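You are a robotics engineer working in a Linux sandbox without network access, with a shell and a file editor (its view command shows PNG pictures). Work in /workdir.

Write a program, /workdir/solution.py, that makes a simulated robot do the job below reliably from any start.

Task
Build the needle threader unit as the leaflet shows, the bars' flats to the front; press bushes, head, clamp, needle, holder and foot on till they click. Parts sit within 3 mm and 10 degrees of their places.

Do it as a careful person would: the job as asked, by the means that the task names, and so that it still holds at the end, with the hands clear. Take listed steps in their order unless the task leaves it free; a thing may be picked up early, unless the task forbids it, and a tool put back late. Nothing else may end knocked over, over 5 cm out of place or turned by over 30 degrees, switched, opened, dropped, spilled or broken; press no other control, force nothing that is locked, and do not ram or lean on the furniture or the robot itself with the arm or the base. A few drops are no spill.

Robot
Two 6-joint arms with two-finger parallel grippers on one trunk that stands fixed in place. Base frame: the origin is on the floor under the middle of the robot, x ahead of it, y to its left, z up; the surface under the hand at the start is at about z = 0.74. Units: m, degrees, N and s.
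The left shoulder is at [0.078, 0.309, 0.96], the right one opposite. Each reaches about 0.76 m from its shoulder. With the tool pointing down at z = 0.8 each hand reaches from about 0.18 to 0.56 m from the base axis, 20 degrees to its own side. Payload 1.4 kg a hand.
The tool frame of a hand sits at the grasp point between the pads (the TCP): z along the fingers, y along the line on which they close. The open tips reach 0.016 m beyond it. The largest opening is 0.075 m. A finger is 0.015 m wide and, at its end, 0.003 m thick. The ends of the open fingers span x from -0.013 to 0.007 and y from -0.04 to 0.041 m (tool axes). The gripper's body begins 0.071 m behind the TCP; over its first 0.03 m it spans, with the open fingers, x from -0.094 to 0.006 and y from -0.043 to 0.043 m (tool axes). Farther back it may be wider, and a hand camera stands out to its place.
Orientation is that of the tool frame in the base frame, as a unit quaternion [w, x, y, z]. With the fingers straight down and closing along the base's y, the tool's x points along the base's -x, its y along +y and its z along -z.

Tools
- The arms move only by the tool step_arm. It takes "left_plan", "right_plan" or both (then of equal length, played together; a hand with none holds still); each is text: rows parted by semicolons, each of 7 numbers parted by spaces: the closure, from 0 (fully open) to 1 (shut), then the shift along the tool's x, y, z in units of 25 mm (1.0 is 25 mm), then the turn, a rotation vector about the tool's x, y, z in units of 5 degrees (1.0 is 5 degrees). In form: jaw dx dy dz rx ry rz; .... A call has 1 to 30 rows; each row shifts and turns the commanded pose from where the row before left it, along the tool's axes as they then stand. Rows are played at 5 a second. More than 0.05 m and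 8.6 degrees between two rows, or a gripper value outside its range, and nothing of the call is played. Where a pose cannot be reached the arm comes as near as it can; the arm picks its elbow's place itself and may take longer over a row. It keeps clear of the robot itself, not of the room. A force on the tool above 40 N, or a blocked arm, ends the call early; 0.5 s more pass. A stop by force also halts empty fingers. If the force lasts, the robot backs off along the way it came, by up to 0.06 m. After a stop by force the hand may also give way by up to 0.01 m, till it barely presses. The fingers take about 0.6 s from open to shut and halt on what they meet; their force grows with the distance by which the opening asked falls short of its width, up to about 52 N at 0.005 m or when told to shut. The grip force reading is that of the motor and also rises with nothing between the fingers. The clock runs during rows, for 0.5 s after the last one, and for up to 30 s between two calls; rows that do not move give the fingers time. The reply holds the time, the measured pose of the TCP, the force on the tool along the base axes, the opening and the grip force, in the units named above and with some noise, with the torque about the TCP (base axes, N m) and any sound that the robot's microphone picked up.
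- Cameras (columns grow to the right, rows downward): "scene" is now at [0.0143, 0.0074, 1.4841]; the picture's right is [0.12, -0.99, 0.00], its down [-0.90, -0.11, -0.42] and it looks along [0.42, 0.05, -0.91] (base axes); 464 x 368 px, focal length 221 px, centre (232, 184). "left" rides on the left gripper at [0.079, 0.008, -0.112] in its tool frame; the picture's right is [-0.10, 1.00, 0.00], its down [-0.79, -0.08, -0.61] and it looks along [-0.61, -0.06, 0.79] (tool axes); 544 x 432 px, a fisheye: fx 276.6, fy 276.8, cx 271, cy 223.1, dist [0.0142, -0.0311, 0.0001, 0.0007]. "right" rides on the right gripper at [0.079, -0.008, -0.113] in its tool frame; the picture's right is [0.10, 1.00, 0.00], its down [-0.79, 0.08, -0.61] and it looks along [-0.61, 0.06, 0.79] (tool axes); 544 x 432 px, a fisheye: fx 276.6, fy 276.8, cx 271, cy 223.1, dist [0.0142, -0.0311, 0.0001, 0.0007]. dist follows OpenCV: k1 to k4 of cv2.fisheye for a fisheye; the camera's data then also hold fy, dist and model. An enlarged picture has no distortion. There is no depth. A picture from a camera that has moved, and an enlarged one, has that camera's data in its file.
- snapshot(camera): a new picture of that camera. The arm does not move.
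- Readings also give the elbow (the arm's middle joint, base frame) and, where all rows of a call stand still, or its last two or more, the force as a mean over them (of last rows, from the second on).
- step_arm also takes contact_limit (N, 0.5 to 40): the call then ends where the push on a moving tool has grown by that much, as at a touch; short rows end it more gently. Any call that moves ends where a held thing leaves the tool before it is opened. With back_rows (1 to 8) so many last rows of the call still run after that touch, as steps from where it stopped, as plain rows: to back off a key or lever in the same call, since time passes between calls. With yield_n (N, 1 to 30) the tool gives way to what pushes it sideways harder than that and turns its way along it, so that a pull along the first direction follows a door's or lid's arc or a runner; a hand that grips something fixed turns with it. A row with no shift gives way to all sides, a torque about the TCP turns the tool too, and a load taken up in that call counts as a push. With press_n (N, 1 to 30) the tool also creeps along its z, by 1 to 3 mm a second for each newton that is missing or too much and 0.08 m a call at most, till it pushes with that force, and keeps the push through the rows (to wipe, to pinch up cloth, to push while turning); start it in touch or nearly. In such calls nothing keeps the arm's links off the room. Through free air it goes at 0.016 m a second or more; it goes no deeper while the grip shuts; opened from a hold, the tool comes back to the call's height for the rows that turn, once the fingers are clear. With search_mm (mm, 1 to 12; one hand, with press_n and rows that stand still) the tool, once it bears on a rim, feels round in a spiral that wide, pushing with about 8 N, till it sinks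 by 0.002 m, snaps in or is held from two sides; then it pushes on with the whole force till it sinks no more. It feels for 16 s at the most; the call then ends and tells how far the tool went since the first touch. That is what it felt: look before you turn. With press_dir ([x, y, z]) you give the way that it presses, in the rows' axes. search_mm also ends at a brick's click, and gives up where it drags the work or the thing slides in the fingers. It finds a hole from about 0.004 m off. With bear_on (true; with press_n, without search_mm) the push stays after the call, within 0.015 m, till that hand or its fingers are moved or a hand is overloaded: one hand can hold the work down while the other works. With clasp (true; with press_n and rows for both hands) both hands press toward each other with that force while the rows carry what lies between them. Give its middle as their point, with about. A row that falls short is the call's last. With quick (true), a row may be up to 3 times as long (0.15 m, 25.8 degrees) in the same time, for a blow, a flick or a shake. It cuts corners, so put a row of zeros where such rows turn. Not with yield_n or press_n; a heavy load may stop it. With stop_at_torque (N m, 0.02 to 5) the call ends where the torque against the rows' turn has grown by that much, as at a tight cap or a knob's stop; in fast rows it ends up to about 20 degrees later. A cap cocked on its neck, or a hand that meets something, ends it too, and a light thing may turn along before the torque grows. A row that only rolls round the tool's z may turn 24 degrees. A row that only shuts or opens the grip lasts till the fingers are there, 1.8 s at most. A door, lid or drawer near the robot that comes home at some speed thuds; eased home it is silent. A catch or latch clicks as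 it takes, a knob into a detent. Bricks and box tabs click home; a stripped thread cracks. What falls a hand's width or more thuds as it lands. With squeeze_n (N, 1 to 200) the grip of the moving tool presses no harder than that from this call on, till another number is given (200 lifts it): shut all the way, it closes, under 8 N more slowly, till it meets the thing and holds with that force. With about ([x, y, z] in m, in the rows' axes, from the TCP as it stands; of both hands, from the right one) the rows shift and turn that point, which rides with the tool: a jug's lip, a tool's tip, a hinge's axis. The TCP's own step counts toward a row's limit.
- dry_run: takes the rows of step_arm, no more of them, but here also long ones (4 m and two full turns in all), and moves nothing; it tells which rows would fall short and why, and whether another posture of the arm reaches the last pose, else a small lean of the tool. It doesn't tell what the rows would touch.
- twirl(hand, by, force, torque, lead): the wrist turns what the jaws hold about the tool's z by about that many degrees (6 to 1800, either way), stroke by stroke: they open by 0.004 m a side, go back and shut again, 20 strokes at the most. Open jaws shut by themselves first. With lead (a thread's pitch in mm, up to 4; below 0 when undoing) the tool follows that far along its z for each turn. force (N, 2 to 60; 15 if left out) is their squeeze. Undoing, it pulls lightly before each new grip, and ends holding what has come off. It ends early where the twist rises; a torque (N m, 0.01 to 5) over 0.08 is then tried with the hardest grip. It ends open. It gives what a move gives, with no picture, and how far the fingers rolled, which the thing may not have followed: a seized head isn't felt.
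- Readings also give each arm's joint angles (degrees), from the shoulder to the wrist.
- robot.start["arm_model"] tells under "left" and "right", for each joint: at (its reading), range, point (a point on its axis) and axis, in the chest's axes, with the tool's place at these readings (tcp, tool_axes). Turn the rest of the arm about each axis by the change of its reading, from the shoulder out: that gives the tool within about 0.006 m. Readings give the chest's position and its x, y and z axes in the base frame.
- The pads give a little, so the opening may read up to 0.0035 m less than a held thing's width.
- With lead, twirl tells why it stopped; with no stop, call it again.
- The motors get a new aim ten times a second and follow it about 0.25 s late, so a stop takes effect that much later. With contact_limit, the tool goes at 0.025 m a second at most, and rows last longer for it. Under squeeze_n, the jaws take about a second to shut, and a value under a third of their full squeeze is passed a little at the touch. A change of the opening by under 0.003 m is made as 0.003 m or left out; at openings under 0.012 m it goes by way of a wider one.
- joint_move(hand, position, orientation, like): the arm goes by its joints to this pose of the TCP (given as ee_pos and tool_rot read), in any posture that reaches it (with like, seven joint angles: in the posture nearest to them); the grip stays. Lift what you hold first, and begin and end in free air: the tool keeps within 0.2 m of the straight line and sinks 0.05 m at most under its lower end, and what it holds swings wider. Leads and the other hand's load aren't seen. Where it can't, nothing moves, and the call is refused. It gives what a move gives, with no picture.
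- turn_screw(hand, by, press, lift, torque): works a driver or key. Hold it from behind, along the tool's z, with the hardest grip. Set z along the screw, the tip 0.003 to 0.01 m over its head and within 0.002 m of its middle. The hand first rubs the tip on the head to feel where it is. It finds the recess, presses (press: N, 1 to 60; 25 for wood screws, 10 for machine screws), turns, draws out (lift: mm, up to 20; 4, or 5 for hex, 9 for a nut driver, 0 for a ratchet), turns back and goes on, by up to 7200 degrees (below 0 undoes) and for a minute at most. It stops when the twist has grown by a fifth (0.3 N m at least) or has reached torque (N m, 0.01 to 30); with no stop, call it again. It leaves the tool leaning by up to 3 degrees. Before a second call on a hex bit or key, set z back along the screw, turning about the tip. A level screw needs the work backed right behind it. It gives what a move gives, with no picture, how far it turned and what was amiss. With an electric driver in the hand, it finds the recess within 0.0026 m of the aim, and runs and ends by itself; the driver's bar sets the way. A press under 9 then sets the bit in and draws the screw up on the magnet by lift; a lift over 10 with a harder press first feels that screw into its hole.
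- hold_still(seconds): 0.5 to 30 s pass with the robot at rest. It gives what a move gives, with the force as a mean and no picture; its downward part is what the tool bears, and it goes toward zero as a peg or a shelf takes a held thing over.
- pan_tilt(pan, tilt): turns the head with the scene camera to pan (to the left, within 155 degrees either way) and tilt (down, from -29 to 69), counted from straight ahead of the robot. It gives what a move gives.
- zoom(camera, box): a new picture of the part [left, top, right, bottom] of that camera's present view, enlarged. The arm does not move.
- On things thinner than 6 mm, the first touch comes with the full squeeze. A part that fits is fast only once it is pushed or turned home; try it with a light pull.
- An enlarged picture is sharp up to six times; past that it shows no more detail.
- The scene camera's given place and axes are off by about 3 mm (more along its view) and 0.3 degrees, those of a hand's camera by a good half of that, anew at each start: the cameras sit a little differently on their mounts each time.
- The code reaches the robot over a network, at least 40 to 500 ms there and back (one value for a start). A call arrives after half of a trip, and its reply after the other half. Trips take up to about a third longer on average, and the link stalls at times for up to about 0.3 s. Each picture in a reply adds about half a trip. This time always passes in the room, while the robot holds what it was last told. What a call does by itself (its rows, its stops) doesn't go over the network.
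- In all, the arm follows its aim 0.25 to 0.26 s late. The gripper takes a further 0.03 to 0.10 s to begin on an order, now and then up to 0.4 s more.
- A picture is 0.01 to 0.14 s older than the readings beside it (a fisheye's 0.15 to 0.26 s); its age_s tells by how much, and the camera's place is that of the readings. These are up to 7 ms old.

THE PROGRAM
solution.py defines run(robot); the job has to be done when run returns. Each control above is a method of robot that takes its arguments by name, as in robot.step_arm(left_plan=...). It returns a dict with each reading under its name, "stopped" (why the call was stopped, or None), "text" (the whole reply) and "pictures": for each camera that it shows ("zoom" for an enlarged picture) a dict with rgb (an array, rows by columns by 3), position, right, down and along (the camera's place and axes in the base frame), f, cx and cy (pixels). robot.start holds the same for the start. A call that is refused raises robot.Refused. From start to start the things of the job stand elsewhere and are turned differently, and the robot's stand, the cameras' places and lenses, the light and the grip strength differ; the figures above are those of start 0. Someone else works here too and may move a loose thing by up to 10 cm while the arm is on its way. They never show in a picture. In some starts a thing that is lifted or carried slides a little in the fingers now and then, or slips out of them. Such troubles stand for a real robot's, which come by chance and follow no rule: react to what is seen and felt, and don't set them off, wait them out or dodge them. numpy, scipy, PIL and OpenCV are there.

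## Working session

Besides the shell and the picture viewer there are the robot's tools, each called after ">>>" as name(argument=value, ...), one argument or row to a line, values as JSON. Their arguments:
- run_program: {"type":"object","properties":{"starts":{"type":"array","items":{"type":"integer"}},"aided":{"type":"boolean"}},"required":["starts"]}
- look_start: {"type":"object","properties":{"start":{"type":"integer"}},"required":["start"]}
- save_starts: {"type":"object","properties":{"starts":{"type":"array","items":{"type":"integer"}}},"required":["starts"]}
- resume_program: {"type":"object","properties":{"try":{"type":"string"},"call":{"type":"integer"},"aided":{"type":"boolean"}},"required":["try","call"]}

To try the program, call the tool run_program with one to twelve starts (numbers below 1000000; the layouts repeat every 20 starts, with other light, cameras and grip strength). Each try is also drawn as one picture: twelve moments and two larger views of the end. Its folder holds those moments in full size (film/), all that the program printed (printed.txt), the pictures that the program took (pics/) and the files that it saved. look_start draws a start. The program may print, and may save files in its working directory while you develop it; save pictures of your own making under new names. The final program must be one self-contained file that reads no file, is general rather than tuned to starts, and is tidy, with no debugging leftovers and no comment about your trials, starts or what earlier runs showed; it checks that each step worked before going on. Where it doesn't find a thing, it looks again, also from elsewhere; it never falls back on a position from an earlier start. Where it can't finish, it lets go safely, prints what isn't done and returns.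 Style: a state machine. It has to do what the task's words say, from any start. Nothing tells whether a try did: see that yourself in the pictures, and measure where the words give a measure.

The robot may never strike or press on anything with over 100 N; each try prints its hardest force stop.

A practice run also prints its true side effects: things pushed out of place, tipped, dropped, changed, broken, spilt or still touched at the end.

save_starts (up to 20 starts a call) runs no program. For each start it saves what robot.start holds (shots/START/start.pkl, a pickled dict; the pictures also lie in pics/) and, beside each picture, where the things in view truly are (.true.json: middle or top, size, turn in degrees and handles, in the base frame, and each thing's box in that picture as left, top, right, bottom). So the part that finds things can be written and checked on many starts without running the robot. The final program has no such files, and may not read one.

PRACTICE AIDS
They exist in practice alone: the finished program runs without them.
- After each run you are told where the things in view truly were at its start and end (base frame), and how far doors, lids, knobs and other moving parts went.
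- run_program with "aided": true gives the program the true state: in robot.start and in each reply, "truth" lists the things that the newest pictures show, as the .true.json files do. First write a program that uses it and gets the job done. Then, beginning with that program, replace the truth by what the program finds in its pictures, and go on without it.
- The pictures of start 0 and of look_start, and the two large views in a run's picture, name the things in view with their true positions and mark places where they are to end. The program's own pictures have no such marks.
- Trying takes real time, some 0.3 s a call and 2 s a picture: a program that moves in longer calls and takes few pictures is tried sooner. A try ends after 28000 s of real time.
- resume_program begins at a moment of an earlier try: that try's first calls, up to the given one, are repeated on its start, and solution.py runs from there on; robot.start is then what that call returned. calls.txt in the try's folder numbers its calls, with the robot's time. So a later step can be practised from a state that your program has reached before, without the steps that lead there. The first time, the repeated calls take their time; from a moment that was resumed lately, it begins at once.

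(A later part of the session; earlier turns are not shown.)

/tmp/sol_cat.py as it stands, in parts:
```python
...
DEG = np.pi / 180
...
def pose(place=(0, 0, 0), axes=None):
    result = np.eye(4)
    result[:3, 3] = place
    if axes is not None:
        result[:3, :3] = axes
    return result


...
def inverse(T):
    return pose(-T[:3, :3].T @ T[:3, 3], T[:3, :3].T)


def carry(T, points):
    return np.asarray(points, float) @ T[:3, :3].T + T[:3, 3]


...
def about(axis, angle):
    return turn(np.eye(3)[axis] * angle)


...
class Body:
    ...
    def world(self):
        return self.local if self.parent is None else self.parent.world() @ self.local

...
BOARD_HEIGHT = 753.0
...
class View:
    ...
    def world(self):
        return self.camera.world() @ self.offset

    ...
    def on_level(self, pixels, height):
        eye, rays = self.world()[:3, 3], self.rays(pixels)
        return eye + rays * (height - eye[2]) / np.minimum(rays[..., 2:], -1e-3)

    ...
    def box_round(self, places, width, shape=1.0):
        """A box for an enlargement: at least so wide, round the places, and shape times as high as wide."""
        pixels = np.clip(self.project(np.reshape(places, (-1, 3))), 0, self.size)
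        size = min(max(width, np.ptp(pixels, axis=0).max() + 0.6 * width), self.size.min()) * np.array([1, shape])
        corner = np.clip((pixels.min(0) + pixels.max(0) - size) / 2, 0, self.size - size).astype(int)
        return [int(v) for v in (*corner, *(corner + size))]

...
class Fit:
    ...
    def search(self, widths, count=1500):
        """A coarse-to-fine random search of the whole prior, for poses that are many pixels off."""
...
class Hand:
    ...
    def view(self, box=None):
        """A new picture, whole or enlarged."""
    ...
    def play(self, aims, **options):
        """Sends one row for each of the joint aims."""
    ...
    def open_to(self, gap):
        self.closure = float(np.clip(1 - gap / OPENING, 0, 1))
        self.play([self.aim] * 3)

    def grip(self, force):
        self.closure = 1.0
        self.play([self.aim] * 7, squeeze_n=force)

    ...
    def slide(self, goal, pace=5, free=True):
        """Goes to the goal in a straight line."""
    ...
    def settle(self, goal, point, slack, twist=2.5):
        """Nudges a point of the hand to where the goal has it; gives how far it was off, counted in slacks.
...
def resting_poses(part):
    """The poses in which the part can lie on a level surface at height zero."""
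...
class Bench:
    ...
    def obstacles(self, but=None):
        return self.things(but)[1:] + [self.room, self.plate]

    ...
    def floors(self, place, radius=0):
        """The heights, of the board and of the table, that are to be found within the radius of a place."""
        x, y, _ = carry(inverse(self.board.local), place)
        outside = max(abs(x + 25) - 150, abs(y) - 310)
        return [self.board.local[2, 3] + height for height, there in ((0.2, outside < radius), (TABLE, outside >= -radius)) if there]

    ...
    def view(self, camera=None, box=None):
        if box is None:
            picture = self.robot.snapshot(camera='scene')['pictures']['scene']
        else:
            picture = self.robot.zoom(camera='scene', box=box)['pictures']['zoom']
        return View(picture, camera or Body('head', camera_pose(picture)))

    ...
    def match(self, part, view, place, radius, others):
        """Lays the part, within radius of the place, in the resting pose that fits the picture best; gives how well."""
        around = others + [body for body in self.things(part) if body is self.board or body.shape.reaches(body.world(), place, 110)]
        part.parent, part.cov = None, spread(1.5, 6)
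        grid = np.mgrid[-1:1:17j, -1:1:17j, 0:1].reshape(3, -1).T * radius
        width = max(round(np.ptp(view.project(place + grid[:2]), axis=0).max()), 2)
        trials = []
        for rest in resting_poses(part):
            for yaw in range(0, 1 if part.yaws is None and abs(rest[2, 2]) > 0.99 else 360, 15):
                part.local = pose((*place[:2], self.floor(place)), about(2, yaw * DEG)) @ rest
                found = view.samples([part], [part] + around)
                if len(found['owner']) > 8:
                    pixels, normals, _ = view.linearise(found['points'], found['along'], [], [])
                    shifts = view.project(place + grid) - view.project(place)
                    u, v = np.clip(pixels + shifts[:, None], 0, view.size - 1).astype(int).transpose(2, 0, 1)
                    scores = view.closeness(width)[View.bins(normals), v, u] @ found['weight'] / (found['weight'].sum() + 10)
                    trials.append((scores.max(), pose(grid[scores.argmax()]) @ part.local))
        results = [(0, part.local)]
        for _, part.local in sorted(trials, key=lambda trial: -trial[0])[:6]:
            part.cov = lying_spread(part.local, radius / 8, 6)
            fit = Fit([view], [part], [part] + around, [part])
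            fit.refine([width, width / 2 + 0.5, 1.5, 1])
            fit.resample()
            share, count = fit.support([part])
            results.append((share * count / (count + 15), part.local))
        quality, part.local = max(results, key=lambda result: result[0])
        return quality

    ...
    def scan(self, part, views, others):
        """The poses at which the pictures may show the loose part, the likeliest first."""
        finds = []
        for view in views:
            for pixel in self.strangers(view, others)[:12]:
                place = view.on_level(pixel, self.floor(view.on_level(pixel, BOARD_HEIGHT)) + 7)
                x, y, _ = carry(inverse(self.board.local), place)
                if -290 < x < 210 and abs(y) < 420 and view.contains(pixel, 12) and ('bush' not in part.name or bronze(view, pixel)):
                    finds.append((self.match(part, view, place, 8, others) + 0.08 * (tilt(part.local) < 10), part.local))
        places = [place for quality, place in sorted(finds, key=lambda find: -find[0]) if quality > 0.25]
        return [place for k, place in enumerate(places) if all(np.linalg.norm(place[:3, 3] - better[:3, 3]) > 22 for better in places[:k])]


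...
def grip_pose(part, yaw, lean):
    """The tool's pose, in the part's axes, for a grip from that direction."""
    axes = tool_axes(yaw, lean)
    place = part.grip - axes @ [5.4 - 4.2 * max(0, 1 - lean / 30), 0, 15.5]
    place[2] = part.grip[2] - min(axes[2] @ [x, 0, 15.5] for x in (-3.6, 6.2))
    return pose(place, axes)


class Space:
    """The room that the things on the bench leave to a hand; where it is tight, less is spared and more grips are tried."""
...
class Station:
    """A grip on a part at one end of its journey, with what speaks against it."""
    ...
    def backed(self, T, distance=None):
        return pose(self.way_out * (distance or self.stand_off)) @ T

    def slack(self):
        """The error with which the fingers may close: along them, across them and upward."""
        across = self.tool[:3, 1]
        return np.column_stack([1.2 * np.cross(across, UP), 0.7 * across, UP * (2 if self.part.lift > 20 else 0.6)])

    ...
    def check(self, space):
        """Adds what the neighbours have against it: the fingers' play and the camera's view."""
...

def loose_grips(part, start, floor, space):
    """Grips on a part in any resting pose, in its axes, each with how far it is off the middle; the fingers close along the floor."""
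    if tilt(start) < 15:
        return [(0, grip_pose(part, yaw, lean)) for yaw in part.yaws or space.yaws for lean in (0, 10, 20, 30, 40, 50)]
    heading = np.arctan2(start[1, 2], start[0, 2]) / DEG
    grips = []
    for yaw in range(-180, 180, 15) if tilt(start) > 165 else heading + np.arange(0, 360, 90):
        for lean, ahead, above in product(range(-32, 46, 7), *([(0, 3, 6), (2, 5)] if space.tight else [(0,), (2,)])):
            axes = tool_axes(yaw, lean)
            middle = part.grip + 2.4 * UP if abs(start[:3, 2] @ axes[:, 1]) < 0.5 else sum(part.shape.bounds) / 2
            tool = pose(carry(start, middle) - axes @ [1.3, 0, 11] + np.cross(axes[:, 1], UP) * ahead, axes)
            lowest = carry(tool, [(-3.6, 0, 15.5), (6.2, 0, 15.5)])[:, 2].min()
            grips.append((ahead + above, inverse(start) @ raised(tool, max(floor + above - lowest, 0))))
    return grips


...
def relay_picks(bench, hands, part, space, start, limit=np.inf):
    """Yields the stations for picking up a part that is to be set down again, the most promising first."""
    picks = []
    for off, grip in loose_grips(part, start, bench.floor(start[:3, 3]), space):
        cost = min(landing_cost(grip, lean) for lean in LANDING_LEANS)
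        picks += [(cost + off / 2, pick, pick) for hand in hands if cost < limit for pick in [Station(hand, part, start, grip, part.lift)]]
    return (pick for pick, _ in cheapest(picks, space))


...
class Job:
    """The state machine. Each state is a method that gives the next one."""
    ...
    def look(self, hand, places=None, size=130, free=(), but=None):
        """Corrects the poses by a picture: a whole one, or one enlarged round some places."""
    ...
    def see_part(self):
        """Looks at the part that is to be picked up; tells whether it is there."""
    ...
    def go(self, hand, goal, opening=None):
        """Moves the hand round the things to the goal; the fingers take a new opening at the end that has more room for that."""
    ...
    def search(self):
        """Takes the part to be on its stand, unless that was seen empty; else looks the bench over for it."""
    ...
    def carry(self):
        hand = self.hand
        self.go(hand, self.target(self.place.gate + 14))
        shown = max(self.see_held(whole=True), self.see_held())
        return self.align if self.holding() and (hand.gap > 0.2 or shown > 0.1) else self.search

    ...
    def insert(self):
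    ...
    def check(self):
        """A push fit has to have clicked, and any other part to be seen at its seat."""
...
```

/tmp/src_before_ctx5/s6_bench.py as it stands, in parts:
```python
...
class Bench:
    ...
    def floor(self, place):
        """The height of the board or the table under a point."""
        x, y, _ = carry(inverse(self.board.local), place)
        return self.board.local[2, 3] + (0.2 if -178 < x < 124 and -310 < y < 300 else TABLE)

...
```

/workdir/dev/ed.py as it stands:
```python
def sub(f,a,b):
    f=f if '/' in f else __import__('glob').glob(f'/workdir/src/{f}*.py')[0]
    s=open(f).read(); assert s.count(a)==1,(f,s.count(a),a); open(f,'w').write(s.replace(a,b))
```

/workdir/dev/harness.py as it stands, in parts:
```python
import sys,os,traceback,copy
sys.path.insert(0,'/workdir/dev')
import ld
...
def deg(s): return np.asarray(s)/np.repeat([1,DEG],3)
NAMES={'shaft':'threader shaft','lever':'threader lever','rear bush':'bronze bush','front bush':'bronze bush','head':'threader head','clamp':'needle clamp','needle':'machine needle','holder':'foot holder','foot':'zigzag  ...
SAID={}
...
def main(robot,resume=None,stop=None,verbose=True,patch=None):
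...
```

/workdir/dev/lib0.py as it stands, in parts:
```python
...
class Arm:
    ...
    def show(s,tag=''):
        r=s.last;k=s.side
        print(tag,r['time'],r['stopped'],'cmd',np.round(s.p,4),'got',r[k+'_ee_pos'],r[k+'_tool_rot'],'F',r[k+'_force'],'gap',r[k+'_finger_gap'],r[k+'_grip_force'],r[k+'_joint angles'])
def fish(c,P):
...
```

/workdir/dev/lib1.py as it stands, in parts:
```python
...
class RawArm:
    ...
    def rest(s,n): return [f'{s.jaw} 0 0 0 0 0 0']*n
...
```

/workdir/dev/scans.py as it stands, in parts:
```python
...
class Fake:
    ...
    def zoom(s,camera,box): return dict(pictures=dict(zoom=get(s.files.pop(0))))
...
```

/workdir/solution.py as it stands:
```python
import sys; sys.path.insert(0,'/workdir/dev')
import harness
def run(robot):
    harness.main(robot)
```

View /tmp/a.png

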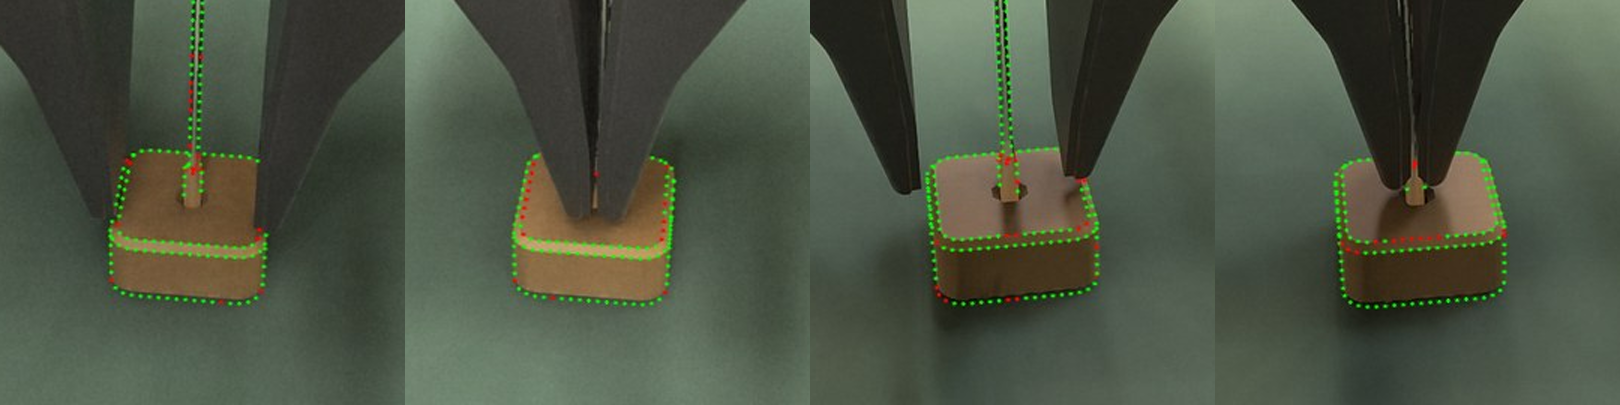

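```bash
cd /workdir; python3 - <<'E'
import sys; sys.path.insert(0,'dev')
from ed import sub
sub('s6',"""        for rest in resting_poses(part):
            for yaw in range(0, 1 if part.yaws is None and abs(rest[2, 2]) > 0.99 else 360, 15):
                part.local = pose((*place[:2], self.floor(place)), about(2, yaw * DEG)) @ rest
""","""        for rest, floor in product(resting_poses(part), self.floors(place, radius + 4)):
            for yaw in range(0, 1 if part.yaws is None and abs(rest[2, 2]) > 0.99 else 360, 15):
                part.local = pose((*place[:2], floor), about(2, yaw * DEG)) @ rest
""")
sub('s6',"self.floor(view.on_level(pixel, BOARD_HEIGHT)) + 7)","self.floors(view.on_level(pixel, BOARD_HEIGHT + 7))[0] + 7)")
sub('s7',"def loose_grips(part, start, floor, space):","def loose_grips(part, start, space):")
sub('s7',"""    heading = np.arctan2(start[1, 2], start[0, 2]) / DEG
""","""    heading, floor = np.arctan2(start[1, 2], start[0, 2]) / DEG, carry(start, part.shape.points)[:, 2].min()
""")
sub('s7',"loose_grips(part, start, bench.floor(start[:3, 3]), space)","loose_grips(part, start, space)")
E
cat > dev/needle1.py <<'E'
import sys,os; sys.path.insert(0,'/workdir/dev')
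import harness
from ld import *
def run(robot):
    def patch(job):
        def trial(j):
            no=int(re.search(r'start(\d+)',os.getcwd()).group(1)) if re.search(r'start(\d+)',os.getcwd()) else int(robot.start['left_ee_pos'][0]*1e4)
            k=no//20%3
            b=j.bench; part=j.part=b.named['needle']; part.grip[2]=10.4
            part.yaws=[(0,),(-32,32),(-90,90)][k]
            sp=Space(b.obstacles(part)); best=[]
            for h in j.hands:
                for y in part.yaws:
                    s=Station(h,part,part.world(),grip_pose(part,y,30),18)
                    if s.cost<np.inf: s.check(sp); best.append((s.cost,y,s))
            _,y,s=min(best,key=lambda t:t[0]); j.pick=j.place=s; hand=j.hand=s.hand
            j.go(hand,s.backed(s.tool),s.opening); j.look(hand); j.see_part()
            point=carry(inverse(s.grip),part.grip)
            def tr():
                v=harness.SPY.zoom(camera=hand.name,box=hand.lens.box_round(carry(part.world(),part.grip),110)); T=v['truth']
                if isinstance(T,dict): T=[t for x in T.values() for t in (x if isinstance(x,list) else [x])]
                t=[t for t in T if t['name']=='machine needle']
                return (t[0].get('tilt',0),t[0]['yaw']+90,round(t[0]['centre'][2]*1000)) if t else None
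            hand.slide(s.backed(s.tool,14)); hand.settle(s.backed(s.tool,14),point,2*np.eye(3),4); hand.slide(s.tool,3)
            out=f'yaw {y} {hand.name}:'
            for mode,off in [('B',0),('B',1),('B',-1),('B',1.8),('B',-1.8),('C',1),('C',-1),('A',0),('A',1),('A',-1),('A',1.8),('A',-1.8)]:
                goal=s.tool@pose((0,off,0))
                for a in range(2): hand.settle(goal,point,s.slack()); j.see_part()
                T0=hand.tool.local; e=(inverse(s.tool)@T0)[1,3]
                if mode=='B': hand.closure=1-0.3/75; hand.play([hand.aim]*6,squeeze_n=200)
                else: hand.grip(200 if mode=='A' else 7)
                g,F=hand.gap,harness.SPY.last[hand.name+'_grip_force']; dz=hand.tool.local[2,3]-T0[2,3]; t1=tr(); T1=hand.tool.local
                hand.open_to(16); dy=(inverse(T1)@hand.tool.local)[1,3]; t2=tr()
                out+=f'\n {mode} y{e:.1f} gap {g:.1f} F{F:.0f} dz{dz:.1f} {t1} open dy{dy:.1f} {t2}'
                if not t2 or (t2[0] or 0)>9 or abs(dy)>2.5: break
            open('result.txt','w').write(out+'\n')
        Job.choose=trial
    harness.main(robot,patch=patch)
E
cp dev/needle1.py solution.py
```

```text
(no output)
```

>>> run_program(
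  starts=[244,224,204,104,124,144,207,227,247],
  aided=true,
)

```text
start 244: the program ran to its end; ended at 172 s after 133 calls; force stops 0; side effects: none; picture: runs/032_start244/film.png
truly, at the start (base frame, m): threader shaft middle [0.57, 0.24, 0.812], turned -90.0 degrees; needle bar middle [0.571, -0.03, 0.818], turned -90.0 degrees; presser bar middle [0.571, -0.095, 0.835], turned -90.0 degrees; oil ring middle [0.5, -0.03, 0.764], turned -90.0 degrees; presser spring middle [0.5, -0.095, 0.778], turned -90.0 degrees; presser collar middle [0.5, -0.16, 0.765], turned -90.0 degrees; threader lever middle [0.5, 0.255, 0.766], turned -90.0 degrees; stop collar middle [0.5, 0.33, 0.765], turned -90.0 degrees; bronze bush middle [0.55, 0.357, 0.761], turned -161.0 degrees; bronze bush middle [0.403, 0.009, 0.761], turned -150.0 degrees; threader head middle [0.445, 0.236, 0.767], turned -90.0 degrees; needle clamp middle [0.44, -0.036, 0.77], turned -90.0 degrees; foot holder middle [0.438, -0.095, 0.771], turned -90.0 degrees; zigzag foot middle [0.435, -0.16, 0.765], turned -90.0 degrees
truly, at the end (base frame, m): threader shaft middle [0.57, 0.24, 0.812], turned -90.0 degrees; needle bar middle [0.571, -0.03, 0.818], turned -90.0 degrees; presser bar middle [0.571, -0.095, 0.835], turned -90.0 degrees; oil ring middle [0.5, -0.03, 0.764], turned -90.0 degrees; presser spring middle [0.5, -0.095, 0.778], turned -90.0 degrees; presser collar middle [0.5, -0.16, 0.765], turned -90.0 degrees; return spring middle [0.57, 0.305, 0.772], turned -90.0 degrees; threader lever middle [0.5, 0.255, 0.766], turned -90.0 degrees; stop collar middle [0.5, 0.33, 0.765], turned -90.0 degrees; bronze bush middle [0.55, 0.357, 0.761], turned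 -161.0 degrees; bronze bush middle [0.403, 0.009, 0.761], turned -150.0 degrees; threader head middle [0.445, 0.236, 0.767], turned -90.0 degrees; needle clamp middle [0.44, -0.036, 0.77], turned -90.0 degrees; machine needle middle [0.38, -0.03, 0.772], turned -105.0 degrees; foot holder middle [0.438, -0.095, 0.771], turned -90.0 degrees; zigzag foot middle [0.435, -0.16, 0.765], turned -90.0 degrees

start 224: the program ran to its end; ended at 205 s after 134 calls; force stops 0; side effects: none; picture: runs/032_start224/film.png
truly, at the start (base frame, m): threader shaft middle [0.57, 0.24, 0.812], turned -90.0 degrees; needle bar middle [0.571, -0.03, 0.818], turned -90.0 degrees; presser bar middle [0.571, -0.095, 0.835], turned -90.0 degrees; oil ring middle [0.5, -0.03, 0.764], turned -90.0 degrees; presser spring middle [0.5, -0.095, 0.778], turned -90.0 degrees; presser collar middle [0.5, -0.16, 0.765], turned -90.0 degrees; threader lever middle [0.5, 0.255, 0.766], turned -90.0 degrees; stop collar middle [0.5, 0.33, 0.765], turned -90.0 degrees; bronze bush middle [0.55, 0.357, 0.761], turned -161.0 degrees; bronze bush middle [0.403, 0.009, 0.761], turned -150.0 degrees; threader head middle [0.445, 0.236, 0.767], turned -90.0 degrees; needle clamp middle [0.44, -0.036, 0.77], turned -90.0 degrees; foot holder middle [0.438, -0.095, 0.771], turned -90.0 degrees; zigzag foot middle [0.435, -0.16, 0.765], turned -90.0 degrees
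truly, at the end (base frame, m): needle bar middle [0.566, -0.027, 0.818], turned -91.0 degrees; presser bar middle [0.565, -0.092, 0.835], turned -91.0 degrees; oil ring middle [0.495, -0.026, 0.764], turned -91.0 degrees; presser spring middle [0.495, -0.091, 0.778], turned -91.0 degrees; presser collar middle [0.494, -0.156, 0.765], turned -91.0 degrees; bronze bush middle [0.399, 0.014, 0.761], turned -151.0 degrees; needle clamp middle [0.435, -0.032, 0.77], turned -91.0 degrees; machine needle middle [0.377, -0.024, 0.772], turned -86.0 degrees; foot holder middle [0.433, -0.091, 0.771], turned -91.0 degrees; zigzag foot middle [0.428, -0.156, 0.765], turned -91.0 degrees; threader parts board middle [0.472, 0.109, 0.758], turned -91.0 degrees; head frame middle [0.497, 0.109, 0.818], turned -91.0 degrees; threader leaflet middle [0.788, 0.122, 0.873], turned -98.0 degrees

start 204: the program ran to its end; ended at 96 s after 66 calls; force stops 0; side effects: none; picture: runs/032_start204/film.png
truly, at the start (base frame, m): threader shaft middle [0.57, 0.24, 0.812], turned -90.0 degrees; needle bar middle [0.571, -0.03, 0.818], turned -90.0 degrees; presser bar middle [0.571, -0.095, 0.835], turned -90.0 degrees; oil ring middle [0.5, -0.03, 0.764], turned -90.0 degrees; presser spring middle [0.5, -0.095, 0.778], turned -90.0 degrees; presser collar middle [0.5, -0.16, 0.765], turned -90.0 degrees; threader lever middle [0.5, 0.255, 0.766], turned -90.0 degrees; stop collar middle [0.5, 0.33, 0.765], turned -90.0 degrees; bronze bush middle [0.55, 0.357, 0.761], turned -161.0 degrees; bronze bush middle [0.403, 0.009, 0.761], turned -150.0 degrees; threader head middle [0.445, 0.236, 0.767], turned -90.0 degrees; needle clamp middle [0.44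, -0.036, 0.77], turned -90.0 degrees; foot holder middle [0.438, -0.095, 0.771], turned -90.0 degrees; zigzag foot middle [0.435, -0.16, 0.765], turned -90.0 degrees; head frame middle [0.5, 0.105, 0.818], turned -90.0 degrees; threader parts board middle [0.475, 0.105, 0.758], turned -90.0 degrees
truly, at the end (base frame, m): threader shaft middle [0.57, 0.24, 0.812], turned -90.0 degrees; needle bar middle [0.57, -0.03, 0.818], turned -90.0 degrees; presser bar middle [0.57, -0.095, 0.835], turned -90.0 degrees; oil ring middle [0.5, -0.03, 0.764], turned -90.0 degrees; presser spring middle [0.5, -0.095, 0.778], turned -90.0 degrees; presser collar middle [0.5, -0.16, 0.765], turned -90.0 degrees; return spring middle [0.57, 0.305, 0.772], turned -90.0 degrees; threader lever middle [0.5, 0.255, 0.766], turned -90.0 degrees; stop collar middle [0.5, 0.33, 0.765], turned -90.0 degrees; bronze bush middle [0.55, 0.357, 0.761], turned -161.0 degrees; bronze bush middle [0.403, 0.009, 0.761], turned -150.0 degrees; threader head middle [0.444, 0.236, 0.767], turned -90.0 degrees; needle clamp middle [0.44, -0.036, 0.77], turned -90.0 degrees; machine needle middle [0.382, -0.036, 0.769], turned -100.0 degrees; foot holder middle [0.438, -0.095, 0.771], turned -90.0 degrees; zigzag foot middle [0.434, -0.16, 0.765], turned -90.0 degrees

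start 104: the program ran to its end; ended at 181 s after 168 calls; force stops 0; side effects: none; picture: runs/032_start104/film.png
truly, at the start (base frame, m): threader shaft middle [0.57, 0.24, 0.812], turned -90.0 degrees; needle bar middle [0.571, -0.03, 0.818], turned -90.0 degrees; presser bar middle [0.571, -0.095, 0.835], turned -90.0 degrees; oil ring middle [0.5, -0.03, 0.764], turned -90.0 degrees; presser spring middle [0.5, -0.095, 0.778], turned -90.0 degrees; presser collar middle [0.5, -0.16, 0.765], turned -90.0 degrees; threader lever middle [0.5, 0.255, 0.766], turned -90.0 degrees; stop collar middle [0.5, 0.33, 0.765], turned -90.0 degrees; bronze bush middle [0.55, 0.357, 0.761], turned -161.0 degrees; bronze bush middle [0.403, 0.009, 0.761], turned -150.0 degrees; threader head middle [0.444, 0.236, 0.767], turned -90.0 degrees; needle clamp middle [0.44, -0.036, 0.77], turned -90.0 degrees; foot holder middle [0.438, -0.095, 0.771], turned -90.0 degrees; zigzag foot middle [0.435, -0.16, 0.765], turned -90.0 degrees
truly, at the end (base frame, m): needle bar middle [0.571, -0.03, 0.818], turned -90.0 degrees; presser bar middle [0.571, -0.095, 0.835], turned -90.0 degrees; oil ring middle [0.5, -0.03, 0.764], turned -90.0 degrees; presser spring middle [0.5, -0.095, 0.778], turned -90.0 degrees; presser collar middle [0.5, -0.16, 0.765], turned -90.0 degrees; return spring middle [0.57, 0.305, 0.772], turned -90.0 degrees; threader lever middle [0.5, 0.255, 0.766], turned -90.0 degrees; stop collar middle [0.5, 0.33, 0.765], turned -90.0 degrees; bronze bush middle [0.55, 0.357, 0.761], turned -161.0 degrees; bronze bush middle [0.403, 0.009, 0.761], turned -150.0 degrees; threader head middle [0.444, 0.236, 0.767], turned -90.0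 degrees; needle clamp middle [0.44, -0.036, 0.77], turned -90.0 degrees; machine needle middle [0.38, -0.03, 0.772], turned -86.0 degrees; foot holder middle [0.438, -0.095, 0.771], turned -90.0 degrees; zigzag foot middle [0.435, -0.16, 0.765], turned -90.0 degrees; threader parts board middle [0.475, 0.105, 0.758], turned -90.0 degrees

start 124: the program ran to its end; ended at 181 s after 133 calls; force stops 0; side effects: none; picture: runs/032_start124/film.png
truly, at the start (base frame, m): threader shaft middle [0.57, 0.24, 0.812], turned -90.0 degrees; needle bar middle [0.571, -0.03, 0.818], turned -90.0 degrees; presser bar middle [0.571, -0.095, 0.835], turned -90.0 degrees; oil ring middle [0.5, -0.03, 0.764], turned -90.0 degrees; presser spring middle [0.5, -0.095, 0.778], turned -90.0 degrees; presser collar middle [0.5, -0.16, 0.765], turned -90.0 degrees; threader lever middle [0.5, 0.255, 0.766], turned -90.0 degrees; stop collar middle [0.5, 0.33, 0.765], turned -90.0 degrees; bronze bush middle [0.55, 0.357, 0.761], turned -161.0 degrees; bronze bush middle [0.403, 0.009, 0.761], turned -150.0 degrees; threader head middle [0.445, 0.236, 0.767], turned -90.0 degrees; needle clamp middle [0.44, -0.036, 0.77], turned -90.0 degrees; foot holder middle [0.438, -0.095, 0.771], turned -90.0 degrees; zigzag foot middle [0.435, -0.16, 0.765], turned -90.0 degrees
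truly, at the end (base frame, m): threader shaft middle [0.57, 0.24, 0.812], turned -90.0 degrees; needle bar middle [0.571, -0.03, 0.818], turned -90.0 degrees; presser bar middle [0.571, -0.095, 0.835], turned -90.0 degrees; oil ring middle [0.5, -0.03, 0.764], turned -90.0 degrees; presser spring middle [0.5, -0.095, 0.778], turned -90.0 degrees; presser collar middle [0.5, -0.16, 0.765], turned -90.0 degrees; return spring middle [0.57, 0.305, 0.772], turned -90.0 degrees; threader lever middle [0.5, 0.255, 0.766], turned -90.0 degrees; stop collar middle [0.5, 0.33, 0.765], turned -90.0 degrees; bronze bush middle [0.55, 0.357, 0.761], turned -161.0 degrees; bronze bush middle [0.403, 0.009, 0.761], turned -150.0 degrees; threader head middle [0.445, 0.236, 0.767], turned -90.0 degrees; needle clamp middle [0.44, -0.036, 0.77], turned -90.0 degrees; machine needle middle [0.38, -0.03, 0.772], turned -92.0 degrees; foot holder middle [0.438, -0.095, 0.771], turned -90.0 degrees; zigzag foot middle [0.435, -0.16, 0.765], turned -90.0 degrees

start 144: the program ran to its end; ended at 159 s after 149 calls; force stops 0; side effects: none; picture: runs/032_start144/film.png
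truly, at the start (base frame, m): threader shaft middle [0.57, 0.24, 0.812], turned -90.0 degrees; needle bar middle [0.571, -0.03, 0.818], turned -90.0 degrees; presser bar middle [0.571, -0.095, 0.835], turned -90.0 degrees; oil ring middle [0.5, -0.03, 0.764], turned -90.0 degrees; presser spring middle [0.5, -0.095, 0.778], turned -90.0 degrees; presser collar middle [0.5, -0.16, 0.765], turned -90.0 degrees; return spring middle [0.57, 0.305, 0.772], turned -90.0 degrees; threader lever middle [0.5, 0.255, 0.766], turned -90.0 degrees; stop collar middle [0.5, 0.33, 0.765], turned -90.0 degrees; bronze bush middle [0.55, 0.357, 0.761], turned -161.0 degrees; bronze bush middle [0.403, 0.009, 0.761], turned -150.0 degrees; threader head middle [0.445, 0.236, 0.767], turned -90.0 degrees; needle clamp middle [0.44, -0.036, 0.77], turned -90.0 degrees; foot holder middle [0.438, -0.095, 0.771], turned -90.0 degrees; zigzag foot middle [0.435, -0.16, 0.765], turned -90.0 degrees; head frame middle [0.5, 0.105, 0.818], turned -90.0 degrees
truly, at the end (base frame, m): threader shaft middle [0.57, 0.24, 0.812], turned -90.0 degrees; needle bar middle [0.57, -0.03, 0.818], turned -90.0 degrees; presser bar middle [0.57, -0.095, 0.835], turned -90.0 degrees; oil ring middle [0.5, -0.03, 0.764], turned -90.0 degrees; presser spring middle [0.499, -0.095, 0.778], turned -90.0 degrees; presser collar middle [0.499, -0.16, 0.765], turned -90.0 degrees; return spring middle [0.57, 0.305, 0.772], turned -90.0 degrees; threader lever middle [0.5, 0.255, 0.766], turned -90.0 degrees; stop collar middle [0.5, 0.33, 0.765], turned -90.0 degrees; bronze bush middle [0.55, 0.357, 0.761], turned -161.0 degrees; bronze bush middle [0.403, 0.009, 0.761], turned -150.0 degrees; threader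 head middle [0.444, 0.236, 0.767], turned -90.0 degrees; needle clamp middle [0.439, -0.037, 0.77], turned -90.0 degrees; machine needle middle [0.379, -0.03, 0.772], turned -78.0 degrees; foot holder middle [0.438, -0.095, 0.771], turned -90.0 degrees; zigzag foot middle [0.434, -0.16, 0.765], turned -90.0 degrees

start 207: the program ran to its end; ended at 151 s after 131 calls; force stops 0; side effects: none; picture: runs/032_start207/film.png
truly, at the start (base frame, m): threader shaft middle [0.52, 0.14, 0.812], turned -90.0 degrees; needle bar middle [0.521, -0.13, 0.818], turned -90.0 degrees; presser bar middle [0.521, -0.195, 0.835], turned -90.0 degrees; oil ring middle [0.45, -0.13, 0.764], turned -90.0 degrees; presser spring middle [0.45, -0.195, 0.778], turned -90.0 degrees; presser collar middle [0.45, -0.26, 0.765], turned -90.0 degrees; return spring middle [0.52, 0.205, 0.772], turned -90.0 degrees; threader lever middle [0.45, 0.155, 0.766], turned -90.0 degrees; stop collar middle [0.45, 0.23, 0.765], turned -90.0 degrees; bronze bush middle [0.306, 0.222, 0.761], turned -97.0 degrees; bronze bush middle [0.289, 0.058, 0.761], turned 149.0 degrees; threader head middle [0.394, 0.136, 0.767], turned -90.0 degrees; needle clamp middle [0.39, -0.136, 0.77], turned -90.0 degrees; foot holder middle [0.388, -0.195, 0.771], turned -90.0 degrees; zigzag foot middle [0.385, -0.26, 0.765], turned -90.0 degrees; head frame middle [0.45, 0.005, 0.818], turned -90.0 degrees
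truly, at the end (base frame, m): threader shaft middle [0.52, 0.14, 0.812], turned -90.0 degrees; needle bar middle [0.521, -0.13, 0.818], turned -90.0 degrees; presser bar middle [0.521, -0.195, 0.835], turned -90.0 degrees; oil ring middle [0.45, -0.13, 0.764], turned -90.0 degrees; presser spring middle [0.45, -0.195, 0.778], turned -90.0 degrees; presser collar middle [0.45, -0.26, 0.765], turned -90.0 degrees; return spring middle [0.52, 0.205, 0.772], turned -90.0 degrees; threader lever middle [0.45, 0.155, 0.766], turned -90.0 degrees; stop collar middle [0.45, 0.23, 0.765], turned -90.0 degrees; bronze bush middle [0.306, 0.222, 0.761], turned -97.0 degrees; bronze bush middle [0.289, 0.058, 0.761], turned 149.0 degrees; threader head middle [0.394, 0.136, 0.767], turned -90.0 degrees; needle clamp middle [0.39, -0.136, 0.77], turned -90.0 degrees; machine needle middle [0.33, -0.13, 0.772], turned -86.0 degrees; foot holder middle [0.388, -0.195, 0.771], turned -90.0 degrees; zigzag foot middle [0.385, -0.26, 0.765], turned -90.0 degrees

start 227: the program ran to its end; ended at 192 s after 153 calls; force stops 0; side effects: none; picture: runs/032_start227/film.png
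truly, at the start (base frame, m): threader shaft middle [0.52, 0.14, 0.812], turned -90.0 degrees; needle bar middle [0.521, -0.13, 0.818], turned -90.0 degrees; presser bar middle [0.521, -0.195, 0.835], turned -90.0 degrees; oil ring middle [0.45, -0.13, 0.764], turned -90.0 degrees; presser spring middle [0.45, -0.195, 0.778], turned -90.0 degrees; presser collar middle [0.45, -0.26, 0.765], turned -90.0 degrees; return spring middle [0.52, 0.205, 0.772], turned -90.0 degrees; threader lever middle [0.45, 0.155, 0.766], turned -90.0 degrees; stop collar middle [0.45, 0.23, 0.765], turned -90.0 degrees; bronze bush middle [0.306, 0.222, 0.761], turned -97.0 degrees; bronze bush middle [0.289, 0.058, 0.761], turned 149.0 degrees; threader head middle [0.395, 0.136, 0.767], turned -90.0 degrees; needle clamp middle [0.39, -0.136, 0.77], turned -90.0 degrees; foot holder middle [0.388, -0.195, 0.771], turned -90.0 degrees; zigzag foot middle [0.385, -0.26, 0.765], turned -90.0 degrees; head frame middle [0.45, 0.005, 0.818], turned -90.0 degrees
truly, at the end (base frame, m): needle bar middle [0.521, -0.13, 0.818], turned -90.0 degrees; presser bar middle [0.521, -0.195, 0.835], turned -90.0 degrees; oil ring middle [0.45, -0.13, 0.764], turned -90.0 degrees; presser spring middle [0.45, -0.195, 0.778], turned -90.0 degrees; presser collar middle [0.45, -0.26, 0.765], turned -90.0 degrees; needle clamp middle [0.39, -0.136, 0.77], turned -90.0 degrees; machine needle middle [0.33, -0.13, 0.772], turned -86.0 degrees; foot holder middle [0.388, -0.195, 0.771], turned -90.0 degrees; zigzag foot middle [0.385, -0.26, 0.765], turned -90.0 degrees; threader parts board middle [0.425, 0.005, 0.758], turned -90.0 degrees; head frame middle [0.45, 0.005, 0.818], turned -90.0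 degrees; threader leaflet middle [0.717, -0.073, 0.873], turned -84.0 degrees

start 247: the program ran to its end; ended at 53 s after 27 calls; force stops 0; side effects: none; picture: runs/032_start247/film.png
truly, at the start (base frame, m): threader shaft middle [0.52, 0.14, 0.812], turned -90.0 degrees; needle bar middle [0.521, -0.13, 0.818], turned -90.0 degrees; presser bar middle [0.521, -0.195, 0.835], turned -90.0 degrees; oil ring middle [0.45, -0.13, 0.764], turned -90.0 degrees; presser spring middle [0.45, -0.195, 0.778], turned -90.0 degrees; presser collar middle [0.45, -0.26, 0.765], turned -90.0 degrees; return spring middle [0.52, 0.205, 0.772], turned -90.0 degrees; threader lever middle [0.45, 0.155, 0.766], turned -90.0 degrees; stop collar middle [0.45, 0.23, 0.765], turned -90.0 degrees; bronze bush middle [0.306, 0.222, 0.761], turned -97.0 degrees; bronze bush middle [0.289, 0.058, 0.761], turned 149.0 degrees; threader head middle [0.395, 0.136, 0.767], turned -90.0 degrees; needle clamp middle [0.39, -0.136, 0.77], turned -90.0 degrees; foot holder middle [0.388, -0.195, 0.771], turned -90.0 degrees; zigzag foot middle [0.385, -0.26, 0.765], turned -90.0 degrees; head frame middle [0.45, 0.005, 0.818], turned -90.0 degrees
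truly, at the end (base frame, m): threader shaft middle [0.52, 0.14, 0.812], turned -90.0 degrees; needle bar middle [0.521, -0.13, 0.818], turned -90.0 degrees; presser bar middle [0.521, -0.195, 0.835], turned -90.0 degrees; oil ring middle [0.45, -0.13, 0.764], turned -90.0 degrees; presser spring middle [0.45, -0.195, 0.778], turned -90.0 degrees; presser collar middle [0.45, -0.26, 0.765], turned -90.0 degrees; return spring middle [0.52, 0.205, 0.772], turned -90.0 degrees; threader lever middle [0.45, 0.155, 0.766], turned -90.0 degrees; stop collar middle [0.45, 0.23, 0.765], turned -90.0 degrees; bronze bush middle [0.306, 0.222, 0.761], turned -97.0 degrees; bronze bush middle [0.289, 0.058, 0.761], turned 149.0 degrees; threader head middle [0.395, 0.136, 0.767], turned -90.0 degrees; needle clamp middle [0.39, -0.136, 0.77], turned -90.0 degrees; machine needle middle [0.33, -0.13, 0.772], turned -90.0 degrees; foot holder middle [0.388, -0.195, 0.771], turned -90.0 degrees; zigzag foot middle [0.385, -0.26, 0.765], turned -90.0 degrees
(most recent call last):
  File "/workdir/dev/harness.py", line 126, in main
    try: job.run(getattr(job,state))
         ~~~~~~~^^^^^^^^^^^^^^^^^^^^
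  File "/tmp/sol_cat.py", line 1398, in run
    state = state()
  File "solution.py", line 17, in trial
    j.go(hand,s.backed(s.tool),s.opening); j.look(hand); j.see_part()
              ~~~~~~~~^^^^^^^^
  File "/tmp/sol_cat.py", line 1250, in backed
    return pose(self.way_out * (distance or self.stand_off)) @ T
                ~~~~~~~~~~~~~^~~~~~~~~~~~~~~~~~~~~~~~~~~~~~
TypeError: unsupported operand type(s) for *: 'NoneType' and 'NoneType'
```

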